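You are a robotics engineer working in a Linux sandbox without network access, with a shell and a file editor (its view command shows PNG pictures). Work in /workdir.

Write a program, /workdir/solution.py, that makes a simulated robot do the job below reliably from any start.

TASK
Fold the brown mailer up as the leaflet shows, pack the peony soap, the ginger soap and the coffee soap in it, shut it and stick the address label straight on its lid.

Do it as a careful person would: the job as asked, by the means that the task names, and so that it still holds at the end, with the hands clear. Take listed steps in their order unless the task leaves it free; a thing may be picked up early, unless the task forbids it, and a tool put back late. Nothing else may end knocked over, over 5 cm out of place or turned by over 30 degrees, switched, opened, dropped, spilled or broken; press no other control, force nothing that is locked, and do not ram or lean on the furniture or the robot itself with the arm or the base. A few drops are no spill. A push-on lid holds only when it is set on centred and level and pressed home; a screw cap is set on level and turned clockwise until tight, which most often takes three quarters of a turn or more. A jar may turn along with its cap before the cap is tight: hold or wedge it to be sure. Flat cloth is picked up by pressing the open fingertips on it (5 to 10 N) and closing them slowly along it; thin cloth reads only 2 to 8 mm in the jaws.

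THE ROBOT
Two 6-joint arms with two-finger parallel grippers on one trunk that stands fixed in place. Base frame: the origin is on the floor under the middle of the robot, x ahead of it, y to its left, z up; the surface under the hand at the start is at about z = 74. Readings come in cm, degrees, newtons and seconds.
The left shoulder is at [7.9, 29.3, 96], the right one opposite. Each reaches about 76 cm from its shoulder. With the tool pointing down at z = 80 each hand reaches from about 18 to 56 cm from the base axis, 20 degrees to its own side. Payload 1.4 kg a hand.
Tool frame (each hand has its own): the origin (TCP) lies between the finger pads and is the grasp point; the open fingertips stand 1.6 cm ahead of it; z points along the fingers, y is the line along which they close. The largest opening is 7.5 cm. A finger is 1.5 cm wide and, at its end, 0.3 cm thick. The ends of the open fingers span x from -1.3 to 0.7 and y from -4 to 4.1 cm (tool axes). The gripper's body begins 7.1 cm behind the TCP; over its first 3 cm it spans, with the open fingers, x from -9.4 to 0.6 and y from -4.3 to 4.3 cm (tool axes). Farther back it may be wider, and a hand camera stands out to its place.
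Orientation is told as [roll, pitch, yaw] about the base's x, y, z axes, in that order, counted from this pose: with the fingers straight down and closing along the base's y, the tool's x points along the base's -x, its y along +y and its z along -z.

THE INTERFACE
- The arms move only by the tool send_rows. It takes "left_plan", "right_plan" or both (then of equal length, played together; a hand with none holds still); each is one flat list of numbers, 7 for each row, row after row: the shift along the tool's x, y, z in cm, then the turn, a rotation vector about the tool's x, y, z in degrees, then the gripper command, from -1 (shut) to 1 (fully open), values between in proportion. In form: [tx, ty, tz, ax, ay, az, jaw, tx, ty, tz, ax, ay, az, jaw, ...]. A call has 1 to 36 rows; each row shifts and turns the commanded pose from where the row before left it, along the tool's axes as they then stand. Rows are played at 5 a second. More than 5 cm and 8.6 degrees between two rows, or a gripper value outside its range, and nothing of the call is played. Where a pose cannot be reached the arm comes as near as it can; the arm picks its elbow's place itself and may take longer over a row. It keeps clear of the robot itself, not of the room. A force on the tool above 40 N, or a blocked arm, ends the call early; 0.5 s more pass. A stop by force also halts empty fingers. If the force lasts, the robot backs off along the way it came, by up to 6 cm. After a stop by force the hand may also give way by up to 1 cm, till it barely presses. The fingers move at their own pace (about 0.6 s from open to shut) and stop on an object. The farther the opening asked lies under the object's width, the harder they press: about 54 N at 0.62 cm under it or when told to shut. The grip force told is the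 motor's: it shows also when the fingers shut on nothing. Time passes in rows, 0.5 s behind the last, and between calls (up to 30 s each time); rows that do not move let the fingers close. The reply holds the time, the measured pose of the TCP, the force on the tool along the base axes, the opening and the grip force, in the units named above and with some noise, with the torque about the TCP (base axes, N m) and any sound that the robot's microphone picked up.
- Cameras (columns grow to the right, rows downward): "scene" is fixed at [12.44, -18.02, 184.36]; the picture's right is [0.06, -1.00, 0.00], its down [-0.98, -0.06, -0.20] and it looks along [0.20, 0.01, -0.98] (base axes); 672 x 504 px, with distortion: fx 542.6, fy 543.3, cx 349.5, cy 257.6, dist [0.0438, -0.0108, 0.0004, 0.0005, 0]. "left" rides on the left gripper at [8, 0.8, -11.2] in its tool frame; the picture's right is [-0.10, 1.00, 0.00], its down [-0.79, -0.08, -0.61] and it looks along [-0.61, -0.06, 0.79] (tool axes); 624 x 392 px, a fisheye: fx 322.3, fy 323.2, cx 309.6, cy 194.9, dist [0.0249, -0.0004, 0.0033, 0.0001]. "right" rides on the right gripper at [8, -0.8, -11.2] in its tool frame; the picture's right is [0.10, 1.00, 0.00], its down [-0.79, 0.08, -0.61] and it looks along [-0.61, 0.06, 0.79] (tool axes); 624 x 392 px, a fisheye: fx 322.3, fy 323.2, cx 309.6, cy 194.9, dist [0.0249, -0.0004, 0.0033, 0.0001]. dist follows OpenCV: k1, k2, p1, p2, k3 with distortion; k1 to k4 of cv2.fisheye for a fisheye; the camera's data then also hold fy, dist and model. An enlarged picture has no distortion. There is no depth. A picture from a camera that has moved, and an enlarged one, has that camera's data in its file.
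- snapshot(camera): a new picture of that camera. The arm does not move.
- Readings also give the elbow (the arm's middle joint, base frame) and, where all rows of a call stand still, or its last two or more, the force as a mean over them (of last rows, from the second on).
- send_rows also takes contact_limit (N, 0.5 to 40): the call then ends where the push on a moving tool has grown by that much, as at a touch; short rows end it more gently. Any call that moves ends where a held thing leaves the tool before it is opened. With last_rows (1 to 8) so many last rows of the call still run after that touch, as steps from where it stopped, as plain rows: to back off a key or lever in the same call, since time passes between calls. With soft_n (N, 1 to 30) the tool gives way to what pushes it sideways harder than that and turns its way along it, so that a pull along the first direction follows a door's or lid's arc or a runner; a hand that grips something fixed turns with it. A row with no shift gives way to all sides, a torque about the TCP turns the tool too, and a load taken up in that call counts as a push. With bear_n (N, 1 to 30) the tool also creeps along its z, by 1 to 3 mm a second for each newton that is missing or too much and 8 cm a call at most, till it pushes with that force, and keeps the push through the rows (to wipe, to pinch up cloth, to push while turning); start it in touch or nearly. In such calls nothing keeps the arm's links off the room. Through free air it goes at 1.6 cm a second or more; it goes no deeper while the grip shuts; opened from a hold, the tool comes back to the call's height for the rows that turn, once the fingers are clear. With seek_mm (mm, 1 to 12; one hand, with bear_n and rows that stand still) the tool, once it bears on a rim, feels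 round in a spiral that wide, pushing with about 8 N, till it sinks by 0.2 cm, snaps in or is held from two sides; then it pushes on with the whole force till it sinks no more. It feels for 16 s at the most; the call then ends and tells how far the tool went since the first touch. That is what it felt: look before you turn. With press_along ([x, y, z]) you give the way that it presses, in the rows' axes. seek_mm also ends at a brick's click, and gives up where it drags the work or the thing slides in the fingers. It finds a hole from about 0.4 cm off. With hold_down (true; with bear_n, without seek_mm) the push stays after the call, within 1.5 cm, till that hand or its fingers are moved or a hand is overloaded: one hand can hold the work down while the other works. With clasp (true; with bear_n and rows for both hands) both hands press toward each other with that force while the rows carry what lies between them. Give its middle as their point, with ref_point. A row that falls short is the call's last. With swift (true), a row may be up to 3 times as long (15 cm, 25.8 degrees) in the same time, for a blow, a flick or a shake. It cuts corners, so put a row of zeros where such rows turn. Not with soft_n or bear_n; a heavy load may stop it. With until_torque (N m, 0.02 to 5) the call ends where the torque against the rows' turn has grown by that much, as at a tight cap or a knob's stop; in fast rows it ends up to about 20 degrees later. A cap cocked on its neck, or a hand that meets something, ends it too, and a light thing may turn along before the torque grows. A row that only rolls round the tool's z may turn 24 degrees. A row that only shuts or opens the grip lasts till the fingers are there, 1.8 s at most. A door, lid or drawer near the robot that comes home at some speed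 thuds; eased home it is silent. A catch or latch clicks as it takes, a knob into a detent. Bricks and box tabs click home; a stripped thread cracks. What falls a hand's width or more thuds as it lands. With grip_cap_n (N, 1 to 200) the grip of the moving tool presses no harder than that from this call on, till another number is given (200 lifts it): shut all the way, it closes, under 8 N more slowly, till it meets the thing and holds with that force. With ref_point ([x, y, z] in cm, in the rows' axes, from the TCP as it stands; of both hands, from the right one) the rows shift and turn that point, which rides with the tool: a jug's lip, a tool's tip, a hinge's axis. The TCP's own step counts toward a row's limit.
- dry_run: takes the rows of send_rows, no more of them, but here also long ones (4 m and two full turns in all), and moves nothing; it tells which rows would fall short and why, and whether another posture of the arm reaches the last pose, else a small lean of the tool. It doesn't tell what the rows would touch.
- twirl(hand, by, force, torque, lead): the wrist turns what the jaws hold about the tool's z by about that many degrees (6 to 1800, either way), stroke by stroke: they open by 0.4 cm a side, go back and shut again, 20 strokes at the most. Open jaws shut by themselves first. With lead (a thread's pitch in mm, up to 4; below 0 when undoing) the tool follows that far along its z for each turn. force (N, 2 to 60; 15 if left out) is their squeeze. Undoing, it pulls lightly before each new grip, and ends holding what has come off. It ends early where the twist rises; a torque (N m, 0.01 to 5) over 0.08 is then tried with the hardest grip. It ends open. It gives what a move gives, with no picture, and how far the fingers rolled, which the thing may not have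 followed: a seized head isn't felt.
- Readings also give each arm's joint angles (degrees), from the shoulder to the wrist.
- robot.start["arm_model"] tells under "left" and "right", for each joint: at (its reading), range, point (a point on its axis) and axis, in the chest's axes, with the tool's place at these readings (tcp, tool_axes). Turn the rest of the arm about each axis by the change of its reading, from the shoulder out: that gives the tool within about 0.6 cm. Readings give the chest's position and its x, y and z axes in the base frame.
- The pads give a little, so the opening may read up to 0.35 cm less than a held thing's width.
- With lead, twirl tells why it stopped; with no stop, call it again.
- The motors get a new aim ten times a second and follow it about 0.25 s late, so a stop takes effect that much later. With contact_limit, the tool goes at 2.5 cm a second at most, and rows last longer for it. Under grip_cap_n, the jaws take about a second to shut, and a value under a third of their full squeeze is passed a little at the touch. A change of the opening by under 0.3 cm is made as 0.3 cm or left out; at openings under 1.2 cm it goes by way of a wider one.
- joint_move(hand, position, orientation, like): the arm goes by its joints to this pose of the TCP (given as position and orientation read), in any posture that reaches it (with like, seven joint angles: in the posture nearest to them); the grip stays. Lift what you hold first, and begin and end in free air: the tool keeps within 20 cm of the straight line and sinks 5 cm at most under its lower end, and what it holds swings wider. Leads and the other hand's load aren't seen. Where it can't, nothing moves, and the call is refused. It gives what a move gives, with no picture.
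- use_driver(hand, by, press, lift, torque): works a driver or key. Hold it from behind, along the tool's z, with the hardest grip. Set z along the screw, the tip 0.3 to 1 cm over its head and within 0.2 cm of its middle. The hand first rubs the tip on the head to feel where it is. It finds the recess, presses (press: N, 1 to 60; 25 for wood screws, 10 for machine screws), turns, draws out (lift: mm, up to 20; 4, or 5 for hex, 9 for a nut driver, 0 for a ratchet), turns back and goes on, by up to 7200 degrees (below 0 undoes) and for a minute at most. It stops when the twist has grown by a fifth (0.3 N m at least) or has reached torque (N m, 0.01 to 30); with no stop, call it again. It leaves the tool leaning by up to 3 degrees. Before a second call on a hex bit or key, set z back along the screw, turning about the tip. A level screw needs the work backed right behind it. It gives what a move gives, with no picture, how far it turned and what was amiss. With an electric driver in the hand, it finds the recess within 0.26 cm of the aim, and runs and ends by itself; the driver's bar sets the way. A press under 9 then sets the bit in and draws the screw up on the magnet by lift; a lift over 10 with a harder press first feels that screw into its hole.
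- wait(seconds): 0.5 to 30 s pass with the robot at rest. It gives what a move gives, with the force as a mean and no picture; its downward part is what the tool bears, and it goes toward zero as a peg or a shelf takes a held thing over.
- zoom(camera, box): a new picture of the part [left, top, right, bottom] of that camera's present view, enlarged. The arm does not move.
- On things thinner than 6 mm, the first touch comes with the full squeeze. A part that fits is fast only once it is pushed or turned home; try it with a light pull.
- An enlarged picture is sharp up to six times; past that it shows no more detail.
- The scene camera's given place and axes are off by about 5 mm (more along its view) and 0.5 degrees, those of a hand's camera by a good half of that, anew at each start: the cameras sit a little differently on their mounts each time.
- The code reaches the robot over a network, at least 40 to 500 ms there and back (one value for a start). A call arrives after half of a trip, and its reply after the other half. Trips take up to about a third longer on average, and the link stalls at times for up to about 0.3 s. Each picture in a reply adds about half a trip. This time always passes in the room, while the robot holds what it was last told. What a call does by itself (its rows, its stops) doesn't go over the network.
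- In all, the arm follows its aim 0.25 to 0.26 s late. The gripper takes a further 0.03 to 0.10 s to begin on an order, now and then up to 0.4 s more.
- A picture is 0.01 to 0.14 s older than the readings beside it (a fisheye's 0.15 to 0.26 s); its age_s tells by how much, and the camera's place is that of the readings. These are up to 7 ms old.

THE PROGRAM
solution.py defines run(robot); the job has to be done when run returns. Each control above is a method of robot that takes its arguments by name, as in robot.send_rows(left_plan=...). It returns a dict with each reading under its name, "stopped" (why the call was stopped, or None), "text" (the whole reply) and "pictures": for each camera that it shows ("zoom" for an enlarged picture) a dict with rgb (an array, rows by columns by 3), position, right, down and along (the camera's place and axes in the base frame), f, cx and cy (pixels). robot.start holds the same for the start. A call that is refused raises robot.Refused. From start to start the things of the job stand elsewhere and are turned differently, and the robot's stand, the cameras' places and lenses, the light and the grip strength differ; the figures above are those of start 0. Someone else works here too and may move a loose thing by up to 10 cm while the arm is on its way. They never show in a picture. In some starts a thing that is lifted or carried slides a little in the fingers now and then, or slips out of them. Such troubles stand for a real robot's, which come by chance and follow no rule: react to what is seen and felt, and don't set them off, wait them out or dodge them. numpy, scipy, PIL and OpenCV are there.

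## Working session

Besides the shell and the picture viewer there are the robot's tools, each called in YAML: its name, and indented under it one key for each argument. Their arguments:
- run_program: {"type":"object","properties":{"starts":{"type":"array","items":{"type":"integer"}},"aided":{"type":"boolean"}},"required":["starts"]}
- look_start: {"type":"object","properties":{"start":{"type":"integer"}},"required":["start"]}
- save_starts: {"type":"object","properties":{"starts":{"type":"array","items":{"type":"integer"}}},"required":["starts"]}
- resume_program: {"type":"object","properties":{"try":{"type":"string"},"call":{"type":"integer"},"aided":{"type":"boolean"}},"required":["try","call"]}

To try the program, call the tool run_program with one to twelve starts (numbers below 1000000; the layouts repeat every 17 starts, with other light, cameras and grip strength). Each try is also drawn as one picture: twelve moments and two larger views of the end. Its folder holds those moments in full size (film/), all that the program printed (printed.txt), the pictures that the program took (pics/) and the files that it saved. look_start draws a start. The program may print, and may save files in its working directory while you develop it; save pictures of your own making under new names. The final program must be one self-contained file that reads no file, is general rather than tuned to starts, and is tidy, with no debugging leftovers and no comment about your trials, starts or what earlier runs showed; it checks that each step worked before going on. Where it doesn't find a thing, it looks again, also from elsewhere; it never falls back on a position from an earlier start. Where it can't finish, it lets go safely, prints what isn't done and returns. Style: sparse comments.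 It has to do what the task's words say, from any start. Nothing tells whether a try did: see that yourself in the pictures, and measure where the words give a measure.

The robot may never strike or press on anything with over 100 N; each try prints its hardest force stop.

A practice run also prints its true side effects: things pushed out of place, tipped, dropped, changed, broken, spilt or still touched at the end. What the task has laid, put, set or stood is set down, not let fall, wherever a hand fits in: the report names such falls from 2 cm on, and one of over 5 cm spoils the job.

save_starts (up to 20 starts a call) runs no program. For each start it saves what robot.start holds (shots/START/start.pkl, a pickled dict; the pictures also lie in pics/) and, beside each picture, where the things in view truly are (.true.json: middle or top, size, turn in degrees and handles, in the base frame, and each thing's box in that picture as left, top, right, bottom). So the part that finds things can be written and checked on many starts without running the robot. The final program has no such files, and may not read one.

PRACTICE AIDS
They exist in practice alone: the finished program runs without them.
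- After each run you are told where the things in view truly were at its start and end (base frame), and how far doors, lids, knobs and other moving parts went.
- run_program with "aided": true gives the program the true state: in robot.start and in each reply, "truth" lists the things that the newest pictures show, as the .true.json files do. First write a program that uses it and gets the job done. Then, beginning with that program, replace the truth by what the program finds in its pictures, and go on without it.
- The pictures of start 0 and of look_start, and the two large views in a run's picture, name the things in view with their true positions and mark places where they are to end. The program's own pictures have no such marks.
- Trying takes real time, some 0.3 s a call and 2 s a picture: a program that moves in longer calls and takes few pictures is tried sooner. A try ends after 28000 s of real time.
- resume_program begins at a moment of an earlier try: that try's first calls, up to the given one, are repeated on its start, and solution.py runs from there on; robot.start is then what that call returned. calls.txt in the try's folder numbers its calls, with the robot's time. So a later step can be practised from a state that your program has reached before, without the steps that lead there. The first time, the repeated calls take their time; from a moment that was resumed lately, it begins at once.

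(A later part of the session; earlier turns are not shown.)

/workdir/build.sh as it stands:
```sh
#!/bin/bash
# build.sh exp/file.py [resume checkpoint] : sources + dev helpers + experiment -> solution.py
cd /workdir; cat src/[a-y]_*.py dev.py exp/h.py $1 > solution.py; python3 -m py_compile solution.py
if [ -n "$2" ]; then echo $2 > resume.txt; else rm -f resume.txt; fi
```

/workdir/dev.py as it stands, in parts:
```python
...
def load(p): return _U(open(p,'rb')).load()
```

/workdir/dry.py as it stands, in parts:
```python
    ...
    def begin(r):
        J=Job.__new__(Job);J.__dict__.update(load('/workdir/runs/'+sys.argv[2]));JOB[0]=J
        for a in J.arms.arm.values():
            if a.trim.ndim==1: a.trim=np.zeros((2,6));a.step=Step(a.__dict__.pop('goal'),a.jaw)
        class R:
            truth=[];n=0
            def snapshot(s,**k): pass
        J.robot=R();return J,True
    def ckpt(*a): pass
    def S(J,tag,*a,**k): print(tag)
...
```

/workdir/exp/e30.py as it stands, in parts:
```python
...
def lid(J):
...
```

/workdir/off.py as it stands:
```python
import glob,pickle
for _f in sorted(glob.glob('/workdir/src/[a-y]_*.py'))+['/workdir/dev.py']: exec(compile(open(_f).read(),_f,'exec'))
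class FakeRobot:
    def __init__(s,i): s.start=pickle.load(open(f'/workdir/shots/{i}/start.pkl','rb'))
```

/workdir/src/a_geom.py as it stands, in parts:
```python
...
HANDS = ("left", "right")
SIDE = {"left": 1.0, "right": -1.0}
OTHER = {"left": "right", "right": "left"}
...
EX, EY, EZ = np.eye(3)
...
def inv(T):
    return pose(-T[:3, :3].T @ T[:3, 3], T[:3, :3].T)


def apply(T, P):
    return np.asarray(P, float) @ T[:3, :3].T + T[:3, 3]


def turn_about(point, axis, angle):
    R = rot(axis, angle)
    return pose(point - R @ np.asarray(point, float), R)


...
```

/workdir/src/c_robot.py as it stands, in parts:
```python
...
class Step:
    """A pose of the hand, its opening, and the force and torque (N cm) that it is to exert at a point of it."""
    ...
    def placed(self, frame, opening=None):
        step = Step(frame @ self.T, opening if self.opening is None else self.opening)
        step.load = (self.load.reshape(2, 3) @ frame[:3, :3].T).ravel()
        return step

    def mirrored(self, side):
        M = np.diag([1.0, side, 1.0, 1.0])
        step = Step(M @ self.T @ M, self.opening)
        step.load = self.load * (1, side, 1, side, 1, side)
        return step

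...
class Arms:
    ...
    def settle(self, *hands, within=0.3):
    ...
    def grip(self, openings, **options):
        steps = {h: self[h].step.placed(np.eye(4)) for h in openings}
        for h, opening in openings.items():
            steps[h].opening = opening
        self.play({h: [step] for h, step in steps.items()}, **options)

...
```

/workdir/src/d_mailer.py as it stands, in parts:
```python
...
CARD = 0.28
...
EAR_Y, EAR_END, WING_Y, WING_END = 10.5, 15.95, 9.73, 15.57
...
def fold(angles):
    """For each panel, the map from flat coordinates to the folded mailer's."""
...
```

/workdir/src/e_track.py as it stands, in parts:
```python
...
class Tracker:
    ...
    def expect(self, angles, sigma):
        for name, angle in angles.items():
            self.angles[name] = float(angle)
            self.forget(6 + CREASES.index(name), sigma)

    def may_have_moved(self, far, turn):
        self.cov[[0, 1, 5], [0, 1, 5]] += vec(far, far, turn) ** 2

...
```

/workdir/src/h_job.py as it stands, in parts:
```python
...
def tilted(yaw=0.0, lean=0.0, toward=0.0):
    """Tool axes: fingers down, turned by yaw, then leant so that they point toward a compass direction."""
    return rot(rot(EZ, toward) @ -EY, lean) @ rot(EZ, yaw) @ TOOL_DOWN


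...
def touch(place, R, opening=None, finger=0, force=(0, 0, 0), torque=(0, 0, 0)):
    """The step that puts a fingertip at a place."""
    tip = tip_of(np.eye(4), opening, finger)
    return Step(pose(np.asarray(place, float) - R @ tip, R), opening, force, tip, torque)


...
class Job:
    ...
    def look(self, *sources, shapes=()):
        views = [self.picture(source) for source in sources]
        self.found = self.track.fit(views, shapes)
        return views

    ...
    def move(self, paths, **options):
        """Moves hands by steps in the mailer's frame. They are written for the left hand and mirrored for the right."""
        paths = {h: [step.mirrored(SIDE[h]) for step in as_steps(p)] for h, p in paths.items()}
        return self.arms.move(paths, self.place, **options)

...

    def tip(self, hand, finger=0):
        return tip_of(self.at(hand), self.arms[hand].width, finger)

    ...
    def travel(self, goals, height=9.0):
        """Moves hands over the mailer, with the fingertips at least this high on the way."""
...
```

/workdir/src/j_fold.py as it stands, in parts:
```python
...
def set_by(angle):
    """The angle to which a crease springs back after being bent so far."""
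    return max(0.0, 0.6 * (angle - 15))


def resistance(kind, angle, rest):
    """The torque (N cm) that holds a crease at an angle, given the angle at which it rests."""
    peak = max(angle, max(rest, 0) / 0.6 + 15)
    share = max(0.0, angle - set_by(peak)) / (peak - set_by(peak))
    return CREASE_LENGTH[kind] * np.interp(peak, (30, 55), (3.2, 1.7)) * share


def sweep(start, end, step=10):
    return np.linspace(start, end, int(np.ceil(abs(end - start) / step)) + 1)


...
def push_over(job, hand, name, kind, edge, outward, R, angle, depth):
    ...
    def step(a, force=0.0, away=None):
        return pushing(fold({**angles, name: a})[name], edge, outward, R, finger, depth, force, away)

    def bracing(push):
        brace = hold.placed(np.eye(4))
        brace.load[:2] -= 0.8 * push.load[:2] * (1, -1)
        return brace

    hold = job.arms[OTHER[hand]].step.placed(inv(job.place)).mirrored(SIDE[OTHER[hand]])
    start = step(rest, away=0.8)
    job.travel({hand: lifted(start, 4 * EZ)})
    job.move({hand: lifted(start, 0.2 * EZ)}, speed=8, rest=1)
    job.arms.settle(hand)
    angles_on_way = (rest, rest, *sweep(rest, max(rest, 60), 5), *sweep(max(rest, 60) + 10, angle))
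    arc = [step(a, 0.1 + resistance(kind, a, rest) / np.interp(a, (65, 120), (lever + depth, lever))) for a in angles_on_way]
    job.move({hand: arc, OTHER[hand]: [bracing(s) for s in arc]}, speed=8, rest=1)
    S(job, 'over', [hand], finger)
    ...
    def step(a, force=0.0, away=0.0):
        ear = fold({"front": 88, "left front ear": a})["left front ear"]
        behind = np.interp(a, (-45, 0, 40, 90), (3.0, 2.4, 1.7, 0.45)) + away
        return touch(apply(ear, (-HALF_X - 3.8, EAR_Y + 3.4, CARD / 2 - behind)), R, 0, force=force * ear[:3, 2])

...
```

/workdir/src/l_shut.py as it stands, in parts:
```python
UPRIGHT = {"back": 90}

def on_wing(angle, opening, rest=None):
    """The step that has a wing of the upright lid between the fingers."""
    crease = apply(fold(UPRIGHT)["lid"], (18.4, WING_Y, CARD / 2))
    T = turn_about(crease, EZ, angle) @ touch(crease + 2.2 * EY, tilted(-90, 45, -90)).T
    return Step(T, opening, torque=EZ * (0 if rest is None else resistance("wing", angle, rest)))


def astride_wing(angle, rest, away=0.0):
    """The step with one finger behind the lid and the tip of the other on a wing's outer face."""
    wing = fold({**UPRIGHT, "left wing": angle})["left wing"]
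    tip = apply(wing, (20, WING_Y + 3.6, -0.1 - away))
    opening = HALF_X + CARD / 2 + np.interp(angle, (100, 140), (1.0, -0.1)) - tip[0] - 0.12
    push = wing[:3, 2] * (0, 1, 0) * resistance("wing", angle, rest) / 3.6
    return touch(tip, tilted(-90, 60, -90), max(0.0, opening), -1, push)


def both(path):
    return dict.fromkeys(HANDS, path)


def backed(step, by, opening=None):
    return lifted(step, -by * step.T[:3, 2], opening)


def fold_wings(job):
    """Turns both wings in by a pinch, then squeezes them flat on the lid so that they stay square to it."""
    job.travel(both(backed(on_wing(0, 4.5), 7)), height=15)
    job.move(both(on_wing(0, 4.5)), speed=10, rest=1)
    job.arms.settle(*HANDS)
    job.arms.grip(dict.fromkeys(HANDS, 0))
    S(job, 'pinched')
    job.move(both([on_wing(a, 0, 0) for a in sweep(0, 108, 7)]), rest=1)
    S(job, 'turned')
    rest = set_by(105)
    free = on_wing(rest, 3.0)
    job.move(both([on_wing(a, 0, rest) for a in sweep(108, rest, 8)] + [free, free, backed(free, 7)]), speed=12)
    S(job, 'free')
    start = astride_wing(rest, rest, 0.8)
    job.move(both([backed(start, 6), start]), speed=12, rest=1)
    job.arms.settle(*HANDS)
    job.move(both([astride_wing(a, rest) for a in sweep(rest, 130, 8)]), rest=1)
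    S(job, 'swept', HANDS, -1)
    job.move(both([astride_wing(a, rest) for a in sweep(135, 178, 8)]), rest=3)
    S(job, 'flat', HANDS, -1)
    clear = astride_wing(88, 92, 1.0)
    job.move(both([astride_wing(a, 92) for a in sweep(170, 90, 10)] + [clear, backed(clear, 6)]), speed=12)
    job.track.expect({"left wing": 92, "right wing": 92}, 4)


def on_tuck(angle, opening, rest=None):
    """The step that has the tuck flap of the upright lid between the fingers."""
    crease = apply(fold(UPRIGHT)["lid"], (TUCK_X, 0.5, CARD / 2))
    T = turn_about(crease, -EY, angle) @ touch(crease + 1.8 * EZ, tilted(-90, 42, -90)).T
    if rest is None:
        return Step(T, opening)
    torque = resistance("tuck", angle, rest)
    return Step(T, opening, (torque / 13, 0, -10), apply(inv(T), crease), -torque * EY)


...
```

View /workdir/runs/059_start10/film.png

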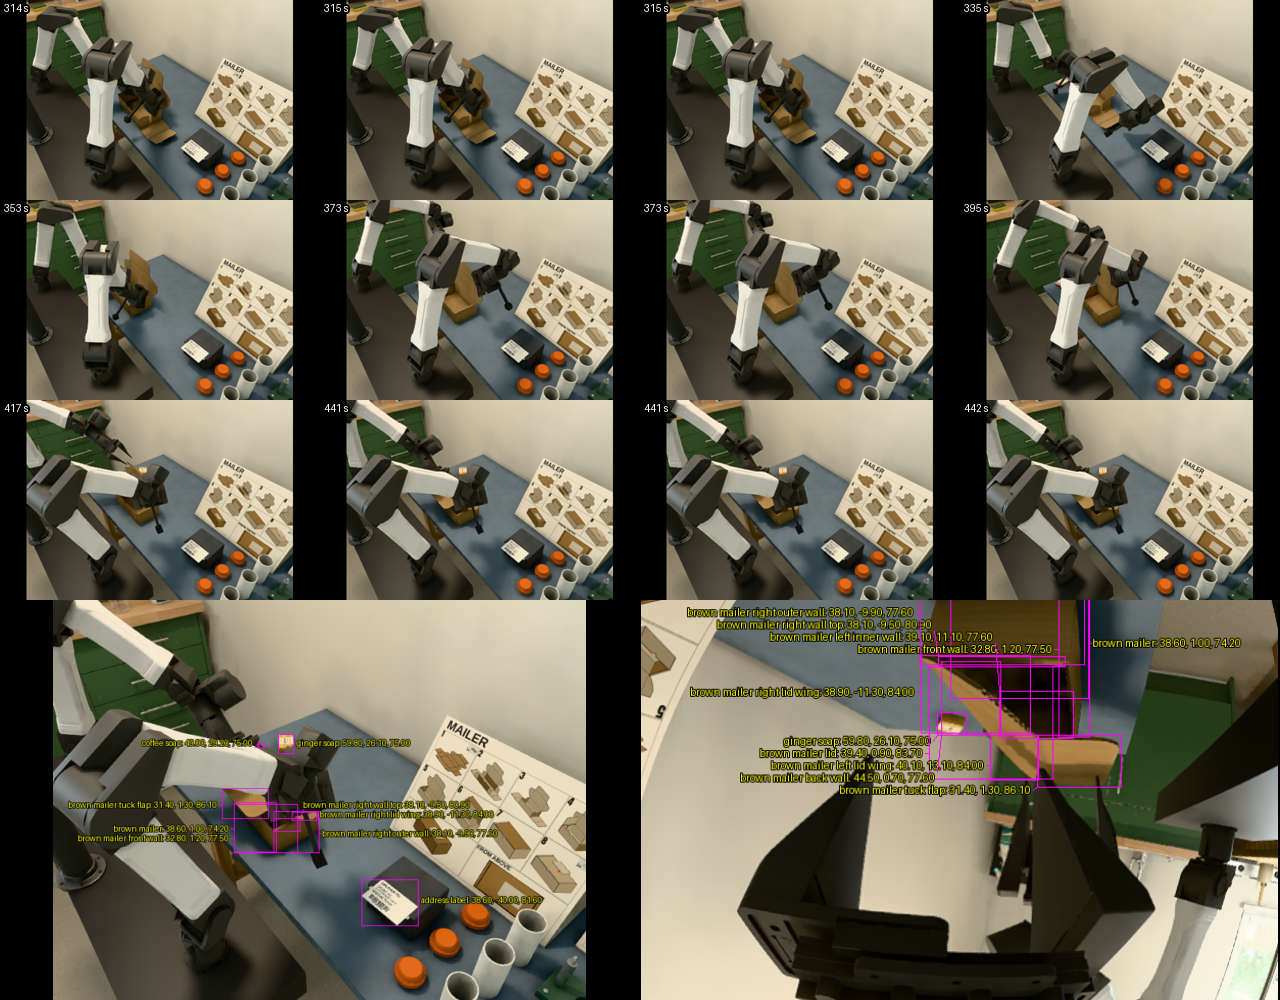

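```bash
cd /workdir && cat dry.py && cat src/e_track.py
```

```text
# offline dry run: python3 dry.py exp/x.py checkpoint ; checks reach and clearance of every move
import sys
exec(open('/workdir/off.py').read());exec(open('/workdir/exp/h.py').read())
from scipy.spatial import ConvexHull
PTS={}
for n,p in PANELS.items():
    o=np.array(p[3]);g=np.mgrid[o[:,0].min():o[:,0].max()+.01:.5,o[:,1].min():o[:,1].max()+.01:.5].reshape(2,-1).T
    g=g[[cv2.pointPolygonTest(np.float32(o),tuple(x),False)>=0 for x in g]]
    e=np.vstack([np.linspace(a,b,int(norm(b-a)/.25)+2) for a,b in zip(o,np.roll(o,-1,0))])
    g=np.vstack([g,e]);PTS[n]=np.c_[g,np.full(len(g),CARD/2)]
PN=['tipA','rootA','tipB','rootB','body','wrist','stick','cam']
def clearance(T,w,hand,angles,skip=()):
    F=fold(angles);out={}
    for pn,part in zip(PN,hand_parts(hand,max(w,0))):
        eq=ConvexHull(part).equations
        out['table',pn]=apply(T,part)[:,2].min()
        for n in NAMES:
            if n in skip: continue
            P=apply(inv(T)@F[n],PTS[n]);out[n,pn]=(P@eq[:,:3].T+eq[:,3]).max(1).min()-CARD/2
    return out
def draw(items,angles,path,k=9):
    ims=[];F=fold(angles)
    for V in (np.array([[0,-1,0],[-1,0,0]]),np.array([[0,-1,0],[0,0,-1]]),np.array([[1,0,0],[0,0,-1]])):
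        im=np.full((46*k,56*k,3),255,np.uint8);c=vec(28,26 if V[1,0] else 40);px=lambda P:np.int32((P@V.T+c)*k)
        for n in NAMES: cv2.polylines(im,[px(apply(F[n],[(x,y,CARD/2) for x,y in PANELS[n][3]]))],1,(30,90,160))
        for (T,w,h),col in zip(items,[(200,0,0),(0,140,0),(0,0,200),(0,0,0)]*3):
            for p in hand_parts(h,w): cv2.polylines(im,[cv2.convexHull(px(apply(T,p)))],1,col)
        ims.append(im)
    cv2.imwrite(path,np.hstack(ims))
DIRS=unit(np.random.RandomState(0).randn(3000,3))
def hand_gap(P):
    hi=np.array([(p@DIRS.T).max(0) for p in P[0]]);lo=np.array([(p@DIRS.T).min(0) for p in P[1]])
    return (lo[None]-hi[:,None]).max(2).min()
def dry_play(s,steps,**o):
    J=JOB[0];line=[];s.sounds+=' click click'
    for h,st in steps.items():
        a=s[h];rows=a.rows(st);m=min(a.margin(x.T) for x in st);worst={}
        for x in st[::max(1,len(st)//8)]+st[-1:]:
            for k,v in clearance(inv(J.place)@x.T,x.opening,h,J.angles).items():
                if v<(1.0 if not k[1].startswith('tip') else -.1) and not (k[0]=='table' and v>.3): worst[k]=min(v,worst.get(k,9))
        a.aim,a.step,a.want,a.way=rows[-1];a.read=a.reading_for(a.step.T,0.);a.q=a.kin.solve(a.read)[0];a.width=max(a.step.opening,0)
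        line.append(f"{h[0]} n{len(st)} m{m:.0f}"+('!!' if m<3 else '')+' '+' '.join(f'{short(k[0])}/{k[1]}:{v:.1f}' for k,v in sorted(worst.items(),key=lambda kv:kv[1])[:5]))
    P=[np.vstack([apply(s[h].goal,p) for p in hand_parts(h,s[h].width)]) for h in HANDS]
    d=hand_gap([[apply(s[h].goal,p) for p in hand_parts(h,s[h].width)] for h in HANDS])
    print('   ',' | '.join(line),f'hands {d:.1f}' if d<5 else '');return True
JOB=[None];DRY=True
if __name__=='__main__':
    Arms.play=dry_play;Arms.settle=lambda *a,**k:None;Arms.wait=lambda *a:None;Job.look=lambda *a,**k:[]
    def _m(J,hand,name,angles,*a):
        J.angles[own(hand,name)]=v={'left inner':25,'front':28,'left back ear':23}[name] if max(angles)<50 else 91;return v
    def _l(J,*a,shapes=(),**k):
        if len(shapes)>1 and 'front' in shapes[0]: J.angles.update(shapes[22])
        return []
    Job.look=_l
    Job.measure=_m
    def begin(r):
        J=Job.__new__(Job);J.__dict__.update(load('/workdir/runs/'+sys.argv[2]));JOB[0]=J
        for a in J.arms.arm.values():
            if a.trim.ndim==1: a.trim=np.zeros((2,6));a.step=Step(a.__dict__.pop('goal'),a.jaw)
        class R:
            truth=[];n=0
            def snapshot(s,**k): pass
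        J.robot=R();return J,True
    def ckpt(*a): pass
    def S(J,tag,*a,**k): print(tag)
    exec(open(sys.argv[1]).read());run(None)


class View:
    """A picture prepared for finding card edges; source is the camera that took it."""

    def __init__(self, source, picture, arms):
        self.source = source
        self.camera = Camera(picture)
        self.given = self.camera.T
        self.q = arms[source].kin.solve(self.given @ inv(arms[source].eye))[0] if source in HANDS else None
        smooth = cv2.GaussianBlur(self.camera.rgb.astype(np.float32), (0, 0), 0.8)
        self.warm = (smooth[..., 0] - smooth[..., 2]) / (smooth.sum(axis=2) + 60)
        self.light = np.log(smooth.sum(axis=2) + 40)
        self.hidden = None

    def mask_robot(self, arms, beyond):
        """Marks where the robot is in the picture, as far as it is nearer than beyond."""
        cam = self.camera
        mask = np.zeros(cam.rgb.shape[:2], np.uint8)
        for hand in HANDS:
            arm = arms[hand]
            T = arm.at if hand != self.source else cam.T @ inv(nudged(arm.eye, arm.error[Arm.MOUNT]))
            parts = [apply(T, part) for part in hand_parts(hand, arm.width)]
            if hand == self.source:
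                parts = parts[:5]
            else:
                joints = arm.kin.joints(arm.q)[0]
                cube = box_corners(*[(-3.3, 3.3)] * 3)
                parts += [np.vstack([a + cube, b + cube]) for a, b in zip(joints[1:4], joints[2:5])]
            for part in parts:
                local = apply(inv(cam.T), np.vstack([part, (part[:, None] + part).reshape(-1, 3) / 2]))
                if local[:, 2].min() > -2 and norm(local).min() < beyond:
                    cv2.fillConvexPoly(mask, cv2.convexHull(np.int32(cam.pixels(local))), 1)
        self.hidden = cv2.dilate(mask, np.ones((7, 7), np.uint8))

    def along(self, image, uv, normal, offsets):
        grid = np.float32(uv[:, None] + normal[:, None] * offsets[:, None])
        return cv2.remap(image, grid[..., 0], grid[..., 1], cv2.INTER_LINEAR, borderMode=cv2.BORDER_REPLICATE)


def find_fingertip(rgb, guess):
    """The pixel of a dark fingertip against a bright ground, or None."""
    u, v = np.int32(guess)
    patch = np.float32(rgb[v - 18:v + 26, u - 20:u + 20].max(axis=2))
    patch = cv2.resize(patch, None, fx=4, fy=4, interpolation=cv2.INTER_CUBIC)
    dark, bright = np.percentile(patch[-24:], 15), np.median(patch[:64])
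    if bright < 1.8 * dark + 20:
        return None
    labels = cv2.connectedComponents(np.uint8(patch < (dark + bright) / 2))[1]
    ys, xs = np.nonzero(labels == np.bincount(labels[-16:].ravel(), minlength=2)[1:].argmax() + 1)
    end = ys < ys.min() + 16
    if ys.min() == 0 or np.ptp(xs[end]) > 40:
        return None
    return vec(u - 20, v - 18) + (vec(xs[end].mean(), ys.min()) + 0.5) / 4 - 0.5


def visible_edges(camera, place, angles):
    """The mailer's edges that a camera sees: pixel, normal, slopes of the pixel's offset, and their kind."""
    folded = fold(angles)
    frames = np.array([place @ folded[name] for name in NAMES])
    eye = camera.T[:3, 3]
    R = frames[EDGE_PANEL, :3, :3]
    middle = dot(R, (EDGE_POINT + CARD / 2 * EZ)[:, None]) + frames[EDGE_PANEL, :3, 3]
    outward, up = dot(R, EDGE_NORMAL[:, None]), R[:, :, 2]
    facing = dot(unit(eye - middle), up)
    P = middle + up * np.sign(facing)[:, None] * CARD / 2
    uv = camera.project(P)
    keep = camera.inside(uv, 5) & (np.abs(facing) > 0.12) & ((P - eye) @ camera.T[:3, 2] > 2)
    index = np.flatnonzero(keep)
    t = hits(frames, eye, P[index] - 0.15 * outward[index])
    t[np.arange(len(index)), EDGE_PANEL[index]] = np.inf
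    index = index[t.min(axis=1) > 1]
    P, uv, outward, up = P[index], uv[index], outward[index], up[index]
    tangent = unit(camera.project(P + 0.05 * np.cross(up, outward)) - uv)
    normal = tangent[:, ::-1] * (1, -1)
    normal *= np.sign(dot(normal, camera.project(P + 0.05 * outward) - uv))[:, None]
    push = np.column_stack([dot(camera.project(P + 0.02 * e) - uv, normal) / 0.02 for e in np.eye(3)])
    aside = unit(push)
    against_card = np.isfinite(hits(frames, eye, P + 0.5 * aside).min(axis=1))

    def turning(point, axes):
        return np.radians(np.cross(P - point, push) @ axes.T)

    creases = np.zeros((len(P), len(CREASES)))
    for k, name in enumerate(CREASES):
        F = frames[k + 1]
        creases[:, k] = turning(apply(F, (*PANELS[name][1], CARD / 2)), F[:3, :3] @ PANELS[name][2])
    creases *= CARRIES[EDGE_PANEL[index]]
    slopes = np.hstack([push, turning(place[:3, 3], np.eye(3)), creases, -push, -turning(eye, np.eye(3))])
    across = EDGE_ACROSS[index]
    bend = dot(frames[across, :3, 2], up)
    useful = (across < 0) | (bend < 0.85)
    return uv[useful], normal[useful], slopes[useful], against_card[useful], index[useful]


def edge_strength(view, uv, normal, against_card, reach):
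    """How much each offset along the normal looks like the expected edge."""
    offsets = np.arange(-reach - 1.5, reach + 1.6, 0.5)
    warm, light = (view.along(image, uv, normal, offsets) for image in (view.warm, view.light))
    cooler, darker = warm[:, :-6] - warm[:, 6:], light[:, :-6] - light[:, 6:]
    strength = np.where(against_card[:, None], np.abs(darker) / 0.25, cooler / 0.16)
    strength *= np.clip(warm[:, :-6] / 0.08, 0, 1)
    return offsets[3:-3], strength * (view.along(view.hidden, uv, normal, offsets[3:-3]) == 0)


def support(view, place, angles):
    """How well a picture bears out the edges of a mailer in this place and shape."""
    uv, normal, _, against_card, _ = visible_edges(view.camera, place, angles)
    if not len(uv):
        return 0.0
    offsets, strength = edge_strength(view, uv, normal, against_card, 4)
    found = np.max(np.clip(strength, 0, 1) * np.exp(-0.5 * (offsets / 3.0) ** 2), axis=1)
    return np.sum((found - 0.3) * (view.along(view.hidden, uv, normal, np.zeros(1))[:, 0] == 0))


class Tracker:
    """Kalman filter over the mailer's place and creases and the errors of the arms and cameras."""

    PLACE, ANGLES, OWN = slice(0, 6), slice(6, 22), 22
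    BLOCK = {"left": slice(22, 52), "right": slice(52, 82), "scene": slice(82, 88)}

    def __init__(self, arms):
        self.arms = arms
        self.place = on_table(0, 0, 0)
        self.angles = dict.fromkeys(CREASES, 0.0)
        self.scene_error = np.zeros(6)
        self.cov = np.diag(np.r_[2, 2, 0.01, 0.01, 0.01, 4, [0.1] * 16, Arm.SPREAD, Arm.SPREAD, [0.5] * 3, [0.4] * 3] ** 2)
        self.seen_from = {h: arms[h].q for h in HANDS}
        for hand in HANDS:
            q = arms[hand].kin.solve(pose((38, 12 * SIDE[hand], 82), TOOL_DOWN))[0]
            slopes = np.zeros((3, len(self.cov)))
            slopes[:, self.BLOCK[hand]][:, :24] = arms[hand].model(q, 0.0, True)[1][:3]
            self.measure(slopes, np.zeros(3), 0.45)

    def measure(self, slopes, surprise, sigma):
        gain = self.cov @ slopes.T @ np.linalg.inv(slopes @ self.cov @ slopes.T + sigma ** 2 * np.eye(len(slopes)))
        self.shift(gain @ surprise)
        self.cov -= gain @ slopes @ self.cov

    def shift(self, d):
        self.place = nudged(self.place, d[self.PLACE])
        self.angles = {name: self.angles[name] + x for name, x in zip(CREASES, d[self.ANGLES])}
        self.scene_error += d[self.BLOCK["scene"]]
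        for hand in HANDS:
            self.arms[hand].error += d[self.BLOCK[hand]]

    def forget(self, k, sigma):
        self.cov[k, :] = self.cov[:, k] = 0
        self.cov[k, k] = sigma ** 2

    def expect(self, angles, sigma):
        for name, angle in angles.items():
            self.angles[name] = float(angle)
            self.forget(6 + CREASES.index(name), sigma)

    def may_have_moved(self, far, turn):
        self.cov[[0, 1, 5], [0, 1, 5]] += vec(far, far, turn) ** 2

    def age(self, hand):
        """The part of an arm's error that its model doesn't cover fades as the arm moves on."""
        arm, first = self.arms[hand], self.BLOCK[hand].start
        k = np.arange(first, first + 30)[Arm.PASSING]
        keep = 0.9 * np.exp(-norm(arm.q - self.seen_from[hand]) / 60)
        arm.error[Arm.PASSING] *= keep
        self.cov[k, :] *= keep
        self.cov[:, k] *= keep
        self.cov[k, k] += (1 - keep ** 2) * Arm.SPREAD[Arm.PASSING] ** 2
        self.seen_from[hand] = arm.q

    def fit_mount(self, hand, views):
        """Places the hand's camera by where the open fingertips appear in its pictures."""
        arm, cam = self.arms[hand], views[0].camera
        columns = np.arange(len(self.cov))[self.BLOCK[hand]][Arm.MOUNT]
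        for tip in (vec(0.6, 3.98, 1.6), vec(0.6, -3.98, 1.6)):
            def pixel(change):
                return cam.pixels(apply(inv(nudged(arm.eye, arm.error[Arm.MOUNT] + change)), tip))

            found = [find_fingertip(view.camera.rgb, pixel(0)) for view in views]
            found = [uv for uv in found if uv is not None and norm(uv - pixel(0)) < 17]
            if found:
                slopes = np.zeros((2, len(self.cov)))
                slopes[:, columns] = np.transpose([(pixel(0.01 * e) - pixel(0)) / 0.01 for e in np.eye(6)])
                self.measure(slopes, np.median(found, axis=0) - pixel(0), 0.8)

    def camera_pose(self, view):
        if view.source == "scene":
            return nudged(view.given, self.scene_error), np.eye(6)
        return self.arms[view.source].camera_pose(view.q)

    def fit(self, views, shapes=()):
        """Brings the estimate in line with the pictures, in that one of several shapes which they bear out best.

        Returns for each panel how many of its edge points were found and how many were expected.
        """
        for hand in {view.source for view in views} & set(HANDS):
            self.age(hand)
        G = [np.eye(self.OWN, len(self.cov))]
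        poses = []
        for view in views:
            T, slopes = self.camera_pose(view)
            G.append(np.zeros((6, len(self.cov))))
            G[-1][:, self.BLOCK[view.source]] = slopes
            poses.append(T)
            view.camera.T = T
            view.mask_robot(self.arms, norm(T[:3, 3] - self.place[:3, 3]) + 12)
        G = np.vstack(G)
        if shapes:
            self.expect(shapes[0], 3)
            doubtful = np.any([CARRIES[:, CREASES.index(name)] for name in shapes[0]], axis=0)
            y = self.align(views, poses, G @ self.cov @ G.T + 1e-4 * np.eye(len(G)), doubtful)[0]
            place = nudged(self.place, y[self.PLACE])
            angles = {name: self.angles[name] + x for name, x in zip(CREASES, y[self.ANGLES])}
            self.scores = [sum(support(view, place, {**angles, **shape}) for view in views) for shape in shapes]
            self.expect(shapes[np.argmax(self.scores)], 3)
        prior = G @ self.cov @ G.T + 1e-4 * np.eye(len(G))
        y, info, found = self.align(views, poses, prior)
        gain = self.cov @ G.T @ np.linalg.inv(prior)
        self.shift(gain @ y)
        targets = [nudged(T, d) for T, d in zip(poses, y[self.OWN:].reshape(-1, 6))]
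        left = [twist_between(self.camera_pose(view)[0], T) for view, T in zip(views, targets)]
        self.shift(gain @ np.concatenate([np.zeros(self.OWN), *left]))
        self.cov -= gain @ (prior - np.linalg.inv(info)) @ gain.T
        self.cov = (self.cov + self.cov.T) / 2
        for view in views:
            view.camera.T = self.camera_pose(view)[0]
        return found

    def align(self, views, poses, prior, ignored=np.zeros(len(NAMES), bool)):
        y, stiff = np.zeros(len(prior)), np.linalg.inv(prior)
        for trust in (1, 0.8, 0.6, 0.4, 0.25, 0.12, 0.05, 0, 0):
            place = nudged(self.place, y[self.PLACE])
            angles = {name: self.angles[name] + x for name, x in zip(CREASES, y[self.ANGLES])}
            rows = []
            for k, (view, T) in enumerate(zip(views, poses)):
                own = slice(self.OWN + 6 * k, self.OWN + 6 * k + 6)
                view.camera.T = nudged(T, y[own])
                uv, normal, slopes, against_card, index = visible_edges(view.camera, place, angles)
                if not len(uv):
                    continue
                J = np.zeros((len(uv), len(y)))
                J[:, :self.OWN], J[:, own] = slopes[:, :self.OWN], slopes[:, self.OWN:]
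                spread = np.minimum(trust * np.sqrt(dot(J @ prior, J)), 22) + 1.3
                offsets, strength = edge_strength(view, uv, normal, against_card, np.ceil(2.2 * spread.max()))
                peaks = strength * (strength >= ndimage.maximum_filter1d(strength, 3, axis=1))
                score = np.minimum(peaks, 1.2) * np.exp(-0.35 * (offsets / spread[:, None]) ** 2)
                best = np.argmax(score * (np.abs(offsets) < 2.2 * spread[:, None]), axis=1)
                n = np.arange(len(uv))
                a, b, c = (strength[n, np.clip(best + i, 0, len(offsets) - 1)] for i in (-1, 0, 1))
                d = offsets[best] + 0.25 * np.clip((c - a) / np.maximum(2 * b - a - c, 1e-6), -1, 1)
                weight = np.clip((peaks[n, best] - 0.2) / 0.6, 0, 1) * (np.abs(d) < 2.2 * spread)
                free = (view.along(view.hidden, uv, normal, np.zeros(1))[:, 0] == 0) & ~ignored[EDGE_PANEL[index]]
                rows.append((J[free], d[free], weight[free], spread[free], index[free]))
                view.last = uv[free], normal[free], d[free], weight[free]
            if not rows:
                return 0 * y, stiff, {}
            J, d, weight, spread, index = (np.concatenate(part) for part in zip(*rows))
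            step = np.zeros(len(y))
            for _ in range(6):
                w = weight / (1 + ((d - J @ step) / (0.6 * spread)) ** 2) / (spread + 0.5) ** 2
                info = stiff + J.T @ (J * w[:, None])
                step = np.linalg.solve(info, J.T @ (w * d) - stiff @ y)
            y += step
        good = (weight > 0.2) & (np.abs(d - J @ step) < 1.5)
        panel = EDGE_PANEL[index]
        return y, info, {name: (int(good[panel == k].sum()), int(np.sum(panel == k))) for k, name in enumerate(NAMES)}
```

```bash
cd /workdir && python3 - <<'EOF'
s=open('src/l_shut.py').read()
a=s.index('def on_wing'); b=s.index('def astride_wing')
s=s[:a]+'''def on_wing(angle, opening, torque=0.0, force=0.0):
    """The step that has a wing of the upright lid between the fingers."""
    crease = apply(fold(UPRIGHT)["lid"], (18.4, WING_Y, CARD / 2))
    T = turn_about(crease, EZ, angle) @ touch(crease + 2.2 * EY, tilted(-90, 45, -90)).T
    return Step(T, opening, force * EX, apply(inv(T), crease), torque * EZ)


'''+s[b:]
a=s.index("    job.move(both([on_wing(a, 0, 0)"); b=s.index("    S(job, 'free')")
s=s[:a]+'''    rest = set_by(108)
    for hand, other in (("left", 0), ("right", rest)):
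        turn = [(a, resistance("wing", a, 0)) for a in sweep(0, 112, 7)]
        turn += [(a, resistance("wing", a, rest)) for a in sweep(108, rest, 8)]
        job.move({hand: [on_wing(a, 0, torque, torque / 19.5) for a, torque in turn],
                  OTHER[hand]: [on_wing(other, 0, 0, -torque / 19.5) for _, torque in turn]}, rest=1)
        S(job, 'turned')
    free = on_wing(rest, 3.0)
    job.move(both([free, free, backed(free, 7)]), speed=12)
'''+s[b:]
open('src/l_shut.py','w').write(s)
EOF
cat > exp/e32.py <<'EOF'
def run(robot):
    J,resumed=begin(robot)
    fold_wings(J)
    J.move({h:touch((-2,20,17),tilted(-70,50,-60),7.5) for h in HANDS},rest=3)
    J.track.may_have_moved(1,3);J.look(*HANDS);S(J,'wings',[])
    ckpt(J,'wings')
EOF
python3 dry.py exp/e32.py 059_start10/ck_box.pkl
```

```text
    l n12 m11  | r n12 m39  
    l n5 m16  | r n5 m43  
    l n1 m29 lw/rootA:-0.5 lw/tipA:-0.4 lw/rootB:0.1 | r n1 m48 rw/rootB:-0.5 rw/tipB:-0.4 rw/rootA:0.1 
pinched
    l n26 m29 lw/rootA:-0.5 lw/tipA:-0.4 lw/rootB:0.1 | r n26 m48 rw/rootB:-0.5 rw/tipB:-0.4 rw/rootA:0.1 
turned
    r n26 m45 rw/rootB:-0.5 rw/tipB:-0.4 rw/rootA:0.1 | l n26 m50  
turned
    l n5 m46 lw/rootA:0.9 | r n5 m43 rw/rootB:0.9 
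free
    l n12 m3 lw/rootA:0.7 | r n12 m30 rw/rootB:0.7 
    l n12 m23 T/rootA:-0.2 L/rootA:-0.2 L/tipA:-0.2 T/tipA:-0.2 lw/rootA:-0.2 | r n12 m32 T/rootB:-0.2 L/rootB:-0.2 L/tipB:-0.2 T/tipB:-0.2 rw/rootB:-0.2 
swept
    l n10 m27 T/rootA:-0.5 L/rootA:-0.4 L/tipA:-0.4 lw/rootA:-0.4 lw/tipA:-0.4 | r n10 m36 T/rootB:-0.5 L/rootB:-0.4 L/tipB:-0.4 rw/rootB:-0.4 rw/tipB:-0.4 
flat
    l n13 m8 T/rootA:-0.5 L/rootA:-0.4 L/tipA:-0.4 lw/rootA:-0.4 lw/tipA:-0.4 | r n13 m30 T/rootB:-0.5 L/rootB:-0.4 L/tipB:-0.4 rw/rootB:-0.4 rw/tipB:-0.4 
    l n7 m21  | r n7 m33  
wings
```

```bash
cd /workdir && ./build.sh exp/e32.py 059_start10/ck_box.pkl
```

```text
(no output)
```

resume_program:
  try: "059_start10"
  call: 196
  aided: true

```text
start 10: the program ran to its end; ended at 408 s after 17 calls; force stops 0; side effects: none; picture: runs/060_start10/film.png
truly, at the start (base frame, cm): brown mailer middle [37.3, -3.3, 74.1], turned -107.0 degrees; peony soap middle [35.1, 31.4, 75.0], turned -165.0 degrees; brown mailer inside top [37.7, -3.4, 74.3], turned -107.0 degrees; ginger soap middle [59.8, 26.1, 75.0], turned -124.0 degrees; coffee soap middle [49.0, 29.2, 75.0], turned -1.0 degrees; address label middle [38.6, -40.0, 81.6], turned -86.0 degrees; brown mailer right outer wall middle [33.2, -16.9, 74.1], turned to -0.0 degrees (shut 90.0, open 0.0); brown mailer front wall middle [28.4, -0.6, 74.1], turned to 0.0 degrees (shut 90.0, open 0.0); brown mailer right front ear middle [24.7, -13.2, 74.1], turned to -0.0 degrees (shut 90.0, open 0.0); brown mailer right wall top middle [32.1, -20.5, 74.1], turned to 0.0 degrees (shut 90.0, open 0.0); brown mailer back wall middle [46.2, -6.0, 74.1], turned to -0.0 degrees (shut 90.0, open 0.0); brown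 mailer right back ear middle [42.3, -18.5, 74.1], turned to 0.0 degrees (shut 90.0, open 0.0); brown mailer right inner wall middle [31.0, -24.0, 74.1], turned to 0.0 degrees (shut 90.0, open 0.0); brown mailer left front ear middle [32.3, 11.9, 74.1], turned to -0.0 degrees (shut 90.0, open 0.0); brown mailer left outer wall middle [41.4, 10.3, 74.1], turned to -0.0 degrees (shut 90.0, open 0.0); brown mailer right lid wing middle [51.4, -20.3, 74.1], turned to 0.0 degrees (shut 90.0, open 0.0)
truly, at the end (base frame, cm): brown mailer middle [33.7, 2.2, 74.1], turned -98.0 degrees; peony soap middle [35.1, 31.4, 75.0], turned -165.0 degrees; brown mailer inside top [34.1, 2.1, 74.3], turned -98.0 degrees; ginger soap middle [59.8, 26.1, 75.0], turned -124.0 degrees; coffee soap middle [49.0, 29.2, 75.0], turned -1.0 degrees; address label middle [38.6, -40.0, 81.6], turned -86.0 degrees; brown mailer right lid wing middle [35.8, -9.5, 86.7], turned to 51.5 degrees (shut 90.0, open 0.0); brown mailer left lid wing middle [38.9, 12.8, 86.7], turned to 53.2 degrees (shut 90.0, open 0.0); brown mailer right wall top middle [32.2, -8.2, 81.0], turned to 87.3 degrees (shut 90.0, open 0.0); brown mailer left wall top middle [35.2, 12.6, 81.0], turned to 82.2 degrees (shut 90.0, open 0.0); brown mailer right back ear middle [35.4, -8.7, 77.4], turned to 89.5 degrees (shut 90.0, open 0.0); brown mailer right outer wall middle [32.1, -8.6, 77.6], turned to 89.6 degrees (shut 90.0, open 0.0); brown mailer right inner wall middle [32.2, -7.9, 77.6], turned to 92.1 degrees (shut 90.0, open 0.0); brown mailer left outer wall middle [35.2, 12.9, 77.6], turned to 89.6 degrees (shut 90.0, open 0.0); brown mailer left inner wall middle [35.1, 12.2, 77.7], turned to 97.2 degrees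 (shut 90.0, open 0.0); brown mailer right front ear middle [28.9, -7.7, 77.4], turned to 89.5 degrees (shut 90.0, open 0.0)
truly, parts that move: brown mailer right outer wall turns from 90 (shut) to 0 (open) degrees: -0 at the start, -0 to 90.4 on the way, 89.6 at the end; brown mailer front wall turns from 90 (shut) to 0 (open) degrees: 0 at the start, 0 to 91.1 on the way, 88.5 at the end; brown mailer right front ear turns from 90 (shut) to 0 (open) degrees: -0 at the start, -0 to 92 on the way, 89.5 at the end; brown mailer right wall top turns from 90 (shut) to 0 (open) degrees: 0 at the start, -0.8 to 87.7 on the way, 87.3 at the end; brown mailer back wall turns from 90 (shut) to 0 (open) degrees: -0 at the start, -0 to 90 on the way, 90 at the end; brown mailer right back ear turns from 90 (shut) to 0 (open) degrees: 0 at the start, 0 to 90.5 on the way, 89.5 at the end; brown mailer right inner wall turns from 90 (shut) to 0 (open) degrees: 0 at the start, 0 to 123.9 on the way, 92.1 at the end; brown mailer left front ear turns from 90 (shut) to 0 (open) degrees: -0 at the start, -0 to 90 on the way, 89.5 at the end
pinched l[ 5.9 12. 12.5] e[-0. 0.1 -0.1][0. 1. 1.] x[0. 0. 1.] w0.2 g60 r[ 5.6 12.1 11.9] e[-0.3 0.2 -0.7][1. 1. 0.] x[-0. 2. 5.] w0.2 g60 M[-0.4 -0.1] -0 li97 lo90 lt82 rbe90 ri92 ro90 rt87 
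turned l[ 4.5 10.9 12.8] e[ 0.4 -0.1 0.2][-0. -1. 0.] x[-1. 1. 1.] w0.2 g60 r[ 6.4 12.3 12.4] e[ 0.5 0.3 -0.2][ 1. -1. -1.] x[0. 1. 4.] w0.2 g60 M[ 0.5 -0.3] -0 tilt1 z74.5 lw57 
turned l[ 4.3 10.8 12.5] e[ 0.2 -0.2 -0.2][-0. -0. -0.] x[-1. 1. 2.] w0.2 g60 r[ 4.2 11.4 12. ] e[ 0.1 0.4 -0.6][1. 1. 1.] x[-2. 1. 3.] w0.2 g59 M[ 0.3 -0.4] -0 rfe90 rw56 
free l[ 0.5 13.7 18. ] e[ 0.5 -0. 0.4][-0. -2. -0.] x[-2. 1. 1.] w3.0 r[ 0.5 13.7 17.7] e[ 0.5 -0. 0.1][ 0. -0. -1.] x[-1. 1. 1.] w3.0 M[ 0.2 -0.2] -0 lw53 rw52 
swept l[ 2.6 6.3 15. ] e[-0.4 -1.3 0.7][-3. 0. -2.] x[ 1. -1. -1.] w3.1 r[ 2.4 6.8 14.2] e[-0.6 -0.8 -0.1][-1. 1. -3.] x[ 2. -2. 0.] w3.1 M[-4.9 -0.9] -4 B90 
flat l[ 5.3 5.8 14.1] e[-0.2 -0.3 -0.2][-0. 1. -0.] x[0. 0. 0.] w0.3 r[ 5. 6.2 13.1] e[-0.4 0. -1.1][ 1. 2. -1.] x[1. 1. 2.] w0.4 M[-4.9 -0.9] -4  
  look213  [117 705] [40.03  2.33] -1.2 rw92/52 lw89/53 rt90/87 lt90/82 li90/97
wings M[-6.3 -0.3] -7 lfe90 
== wings call 213
```

```bash
cd /workdir && ls runs/060_start10/film runs/060_start10/pics; tail -18 runs/060_start10/calls.txt | cut -c1-200
```

```text
runs/060_start10/film:
00_314s.png
01_314s.png
02_332s.png
03_332s.png
04_350s.png
05_350s.png
06_369s.png
07_369s.png
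08_389s.png
09_389s.png
10_408s.png
11_408s.png

runs/060_start10/pics:
243_right.json
243_right.png
260_left.json
260_left.png
261_right.json
261_right.png
196 369.2 s snapshot
197 372.3 s send_rows
198 374.1 s send_rows
199 375.1 s send_rows
200 376.0 s send_rows
201 377.0 s send_rows
202 383.1 s send_rows
203 389.0 s send_rows
204 390.8 s send_rows
205 393.9 s send_rows
206 394.8 s send_rows
207 395.8 s send_rows
208 398.8 s send_rows
209 402.0 s send_rows
210 405.2 s send_rows
211 407.2 s send_rows
212 407.2 s snapshot
213 407.5 s snapshot
```

View /workdir/runs/060_start10/film.png

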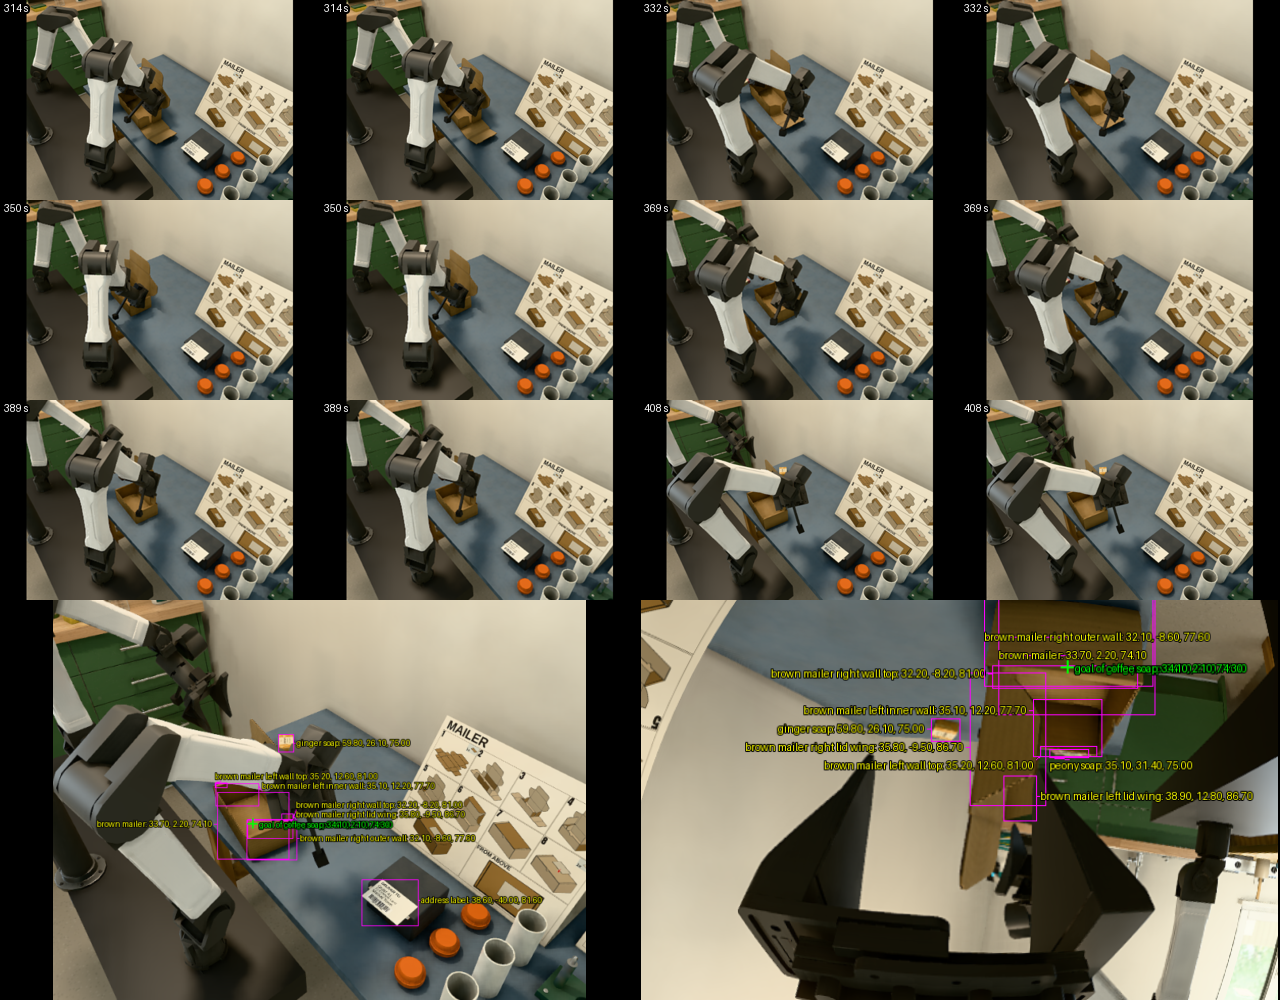

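```bash
cd /workdir && python3 - <<'EOF'
s=open('src/l_shut.py').read()
a=s.index('def fold_wings'); b=s.index('def on_tuck')
s=s[:a]+'''def fold_wing(job, hand):
    """Turns a pinched wing in, then squeezes it flat on the lid, which the other hand holds."""
    hold = job.step(OTHER[hand])

    def held(force):
        return Step(hold.T, hold.opening, force, (0, 0, 0))

    rest = set_by(104)
    turn = [(a, resistance("wing", a, 0)) for a in sweep(0, 112, 7)]
    turn += [(a, resistance("wing", a, rest)) for a in sweep(104, rest, 8)]
    job.move({hand: [on_wing(a, 0, torque, torque / 19.5) for a, torque in turn],
              OTHER[hand]: [held(-EX * torque / 19.5) for _, torque in turn]})
    S(job, 'turned')
    free, start = on_wing(rest, 3.0), astride_wing(rest, rest, 0.8)
    job.move({hand: [free, free, backed(free, 6.5), backed(start, 5), start]}, speed=12, rest=1)
    job.arms.settle(hand)
    S(job, 'start', HANDS, -1)
    for part in (sweep(rest, 90, 8), sweep(98, 130, 8), sweep(135, 178, 8)):
        arc = [astride_wing(a, rest) for a in part]
        job.move({hand: arc, OTHER[hand]: [held(step.load[:3]) for step in arc]}, rest=2)
        S(job, 'swept', HANDS, -1)


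def fold_wings(job):
    """Bends both wings right over, so that they stay square to the lid."""
    job.travel(both(backed(on_wing(0, 4.5), 7)), height=15)
    job.move(both(on_wing(0, 4.5)), speed=10, rest=1)
    job.arms.settle(*HANDS)
    job.arms.grip(dict.fromkeys(HANDS, 0))
    S(job, 'pinched')
    for hand in HANDS:
        fold_wing(job, hand)
    clear = astride_wing(88, 92, 1.0)
    job.move(both([astride_wing(a, 92) for a in sweep(170, 90, 10)] + [clear, backed(clear, 6)]), speed=12)
    job.track.expect({"left wing": 92, "right wing": 92}, 4)


'''+s[b:]
s=s.replace("np.interp(angle, (100, 140), (1.0, -0.1))","np.interp(angle, (95, 130), (1.0, -0.1))")
open('src/l_shut.py','w').write(s)
s=open('src/h_job.py').read()
s=s.replace('''    def tip(self, hand''','''    def step(self, hand):
        """The hand's last step, as steps are written."""
        return self.arms[hand].step.placed(inv(self.place)).mirrored(SIDE[hand])

    def tip(self, hand''')
open('src/h_job.py','w').write(s)
s=open('src/j_fold.py').read()
s=s.replace("job.arms[OTHER[hand]].step.placed(inv(job.place)).mirrored(SIDE[OTHER[hand]])","job.step(OTHER[hand])")
open('src/j_fold.py','w').write(s)
EOF
python3 dry.py exp/e32.py 059_start10/ck_box.pkl | cut -c1-40,150-; ./build.sh exp/e32.py 059_start10/ck_box.pkl
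```

```text
    l n12 m11  | r n12 m39  
    l n5 m16  | r n5 m43  
    l n1 m29 lw/rootA:-0.5 lw/tipA:-0.4 
pinched
    l n25 m29 lw/rootA:-0.5 lw/tipA:-0.4
turned
    l n16 m6 lw/rootA:0.7 
start
    l n8 m22 lw/rootA:0.7 | r n8 m48 rw/
swept
    l n7 m27 T/rootA:-0.5 L/rootA:-0.4 l
swept
    l n9 m27 T/rootA:-0.5 L/rootA:-0.4 L
swept
    r n25 m45 rw/rootB:-0.5 rw/tipB:-0.4
turned
    r n16 m30 rw/rootB:0.7 
start
    r n8 m32 rw/rootB:0.7 | l n8 m27 T/r
swept
    r n7 m34 T/rootB:-0.5 L/rootB:-0.4 r0.2 
swept
    r n9 m36 T/rootB:-0.5 L/rootB:-0.4 L0.2 
swept
    l n13 m8 T/rootA:-0.5 L/rootA:-0.4 L:-0.4 
    l n7 m21  | r n7 m33  
wings
```

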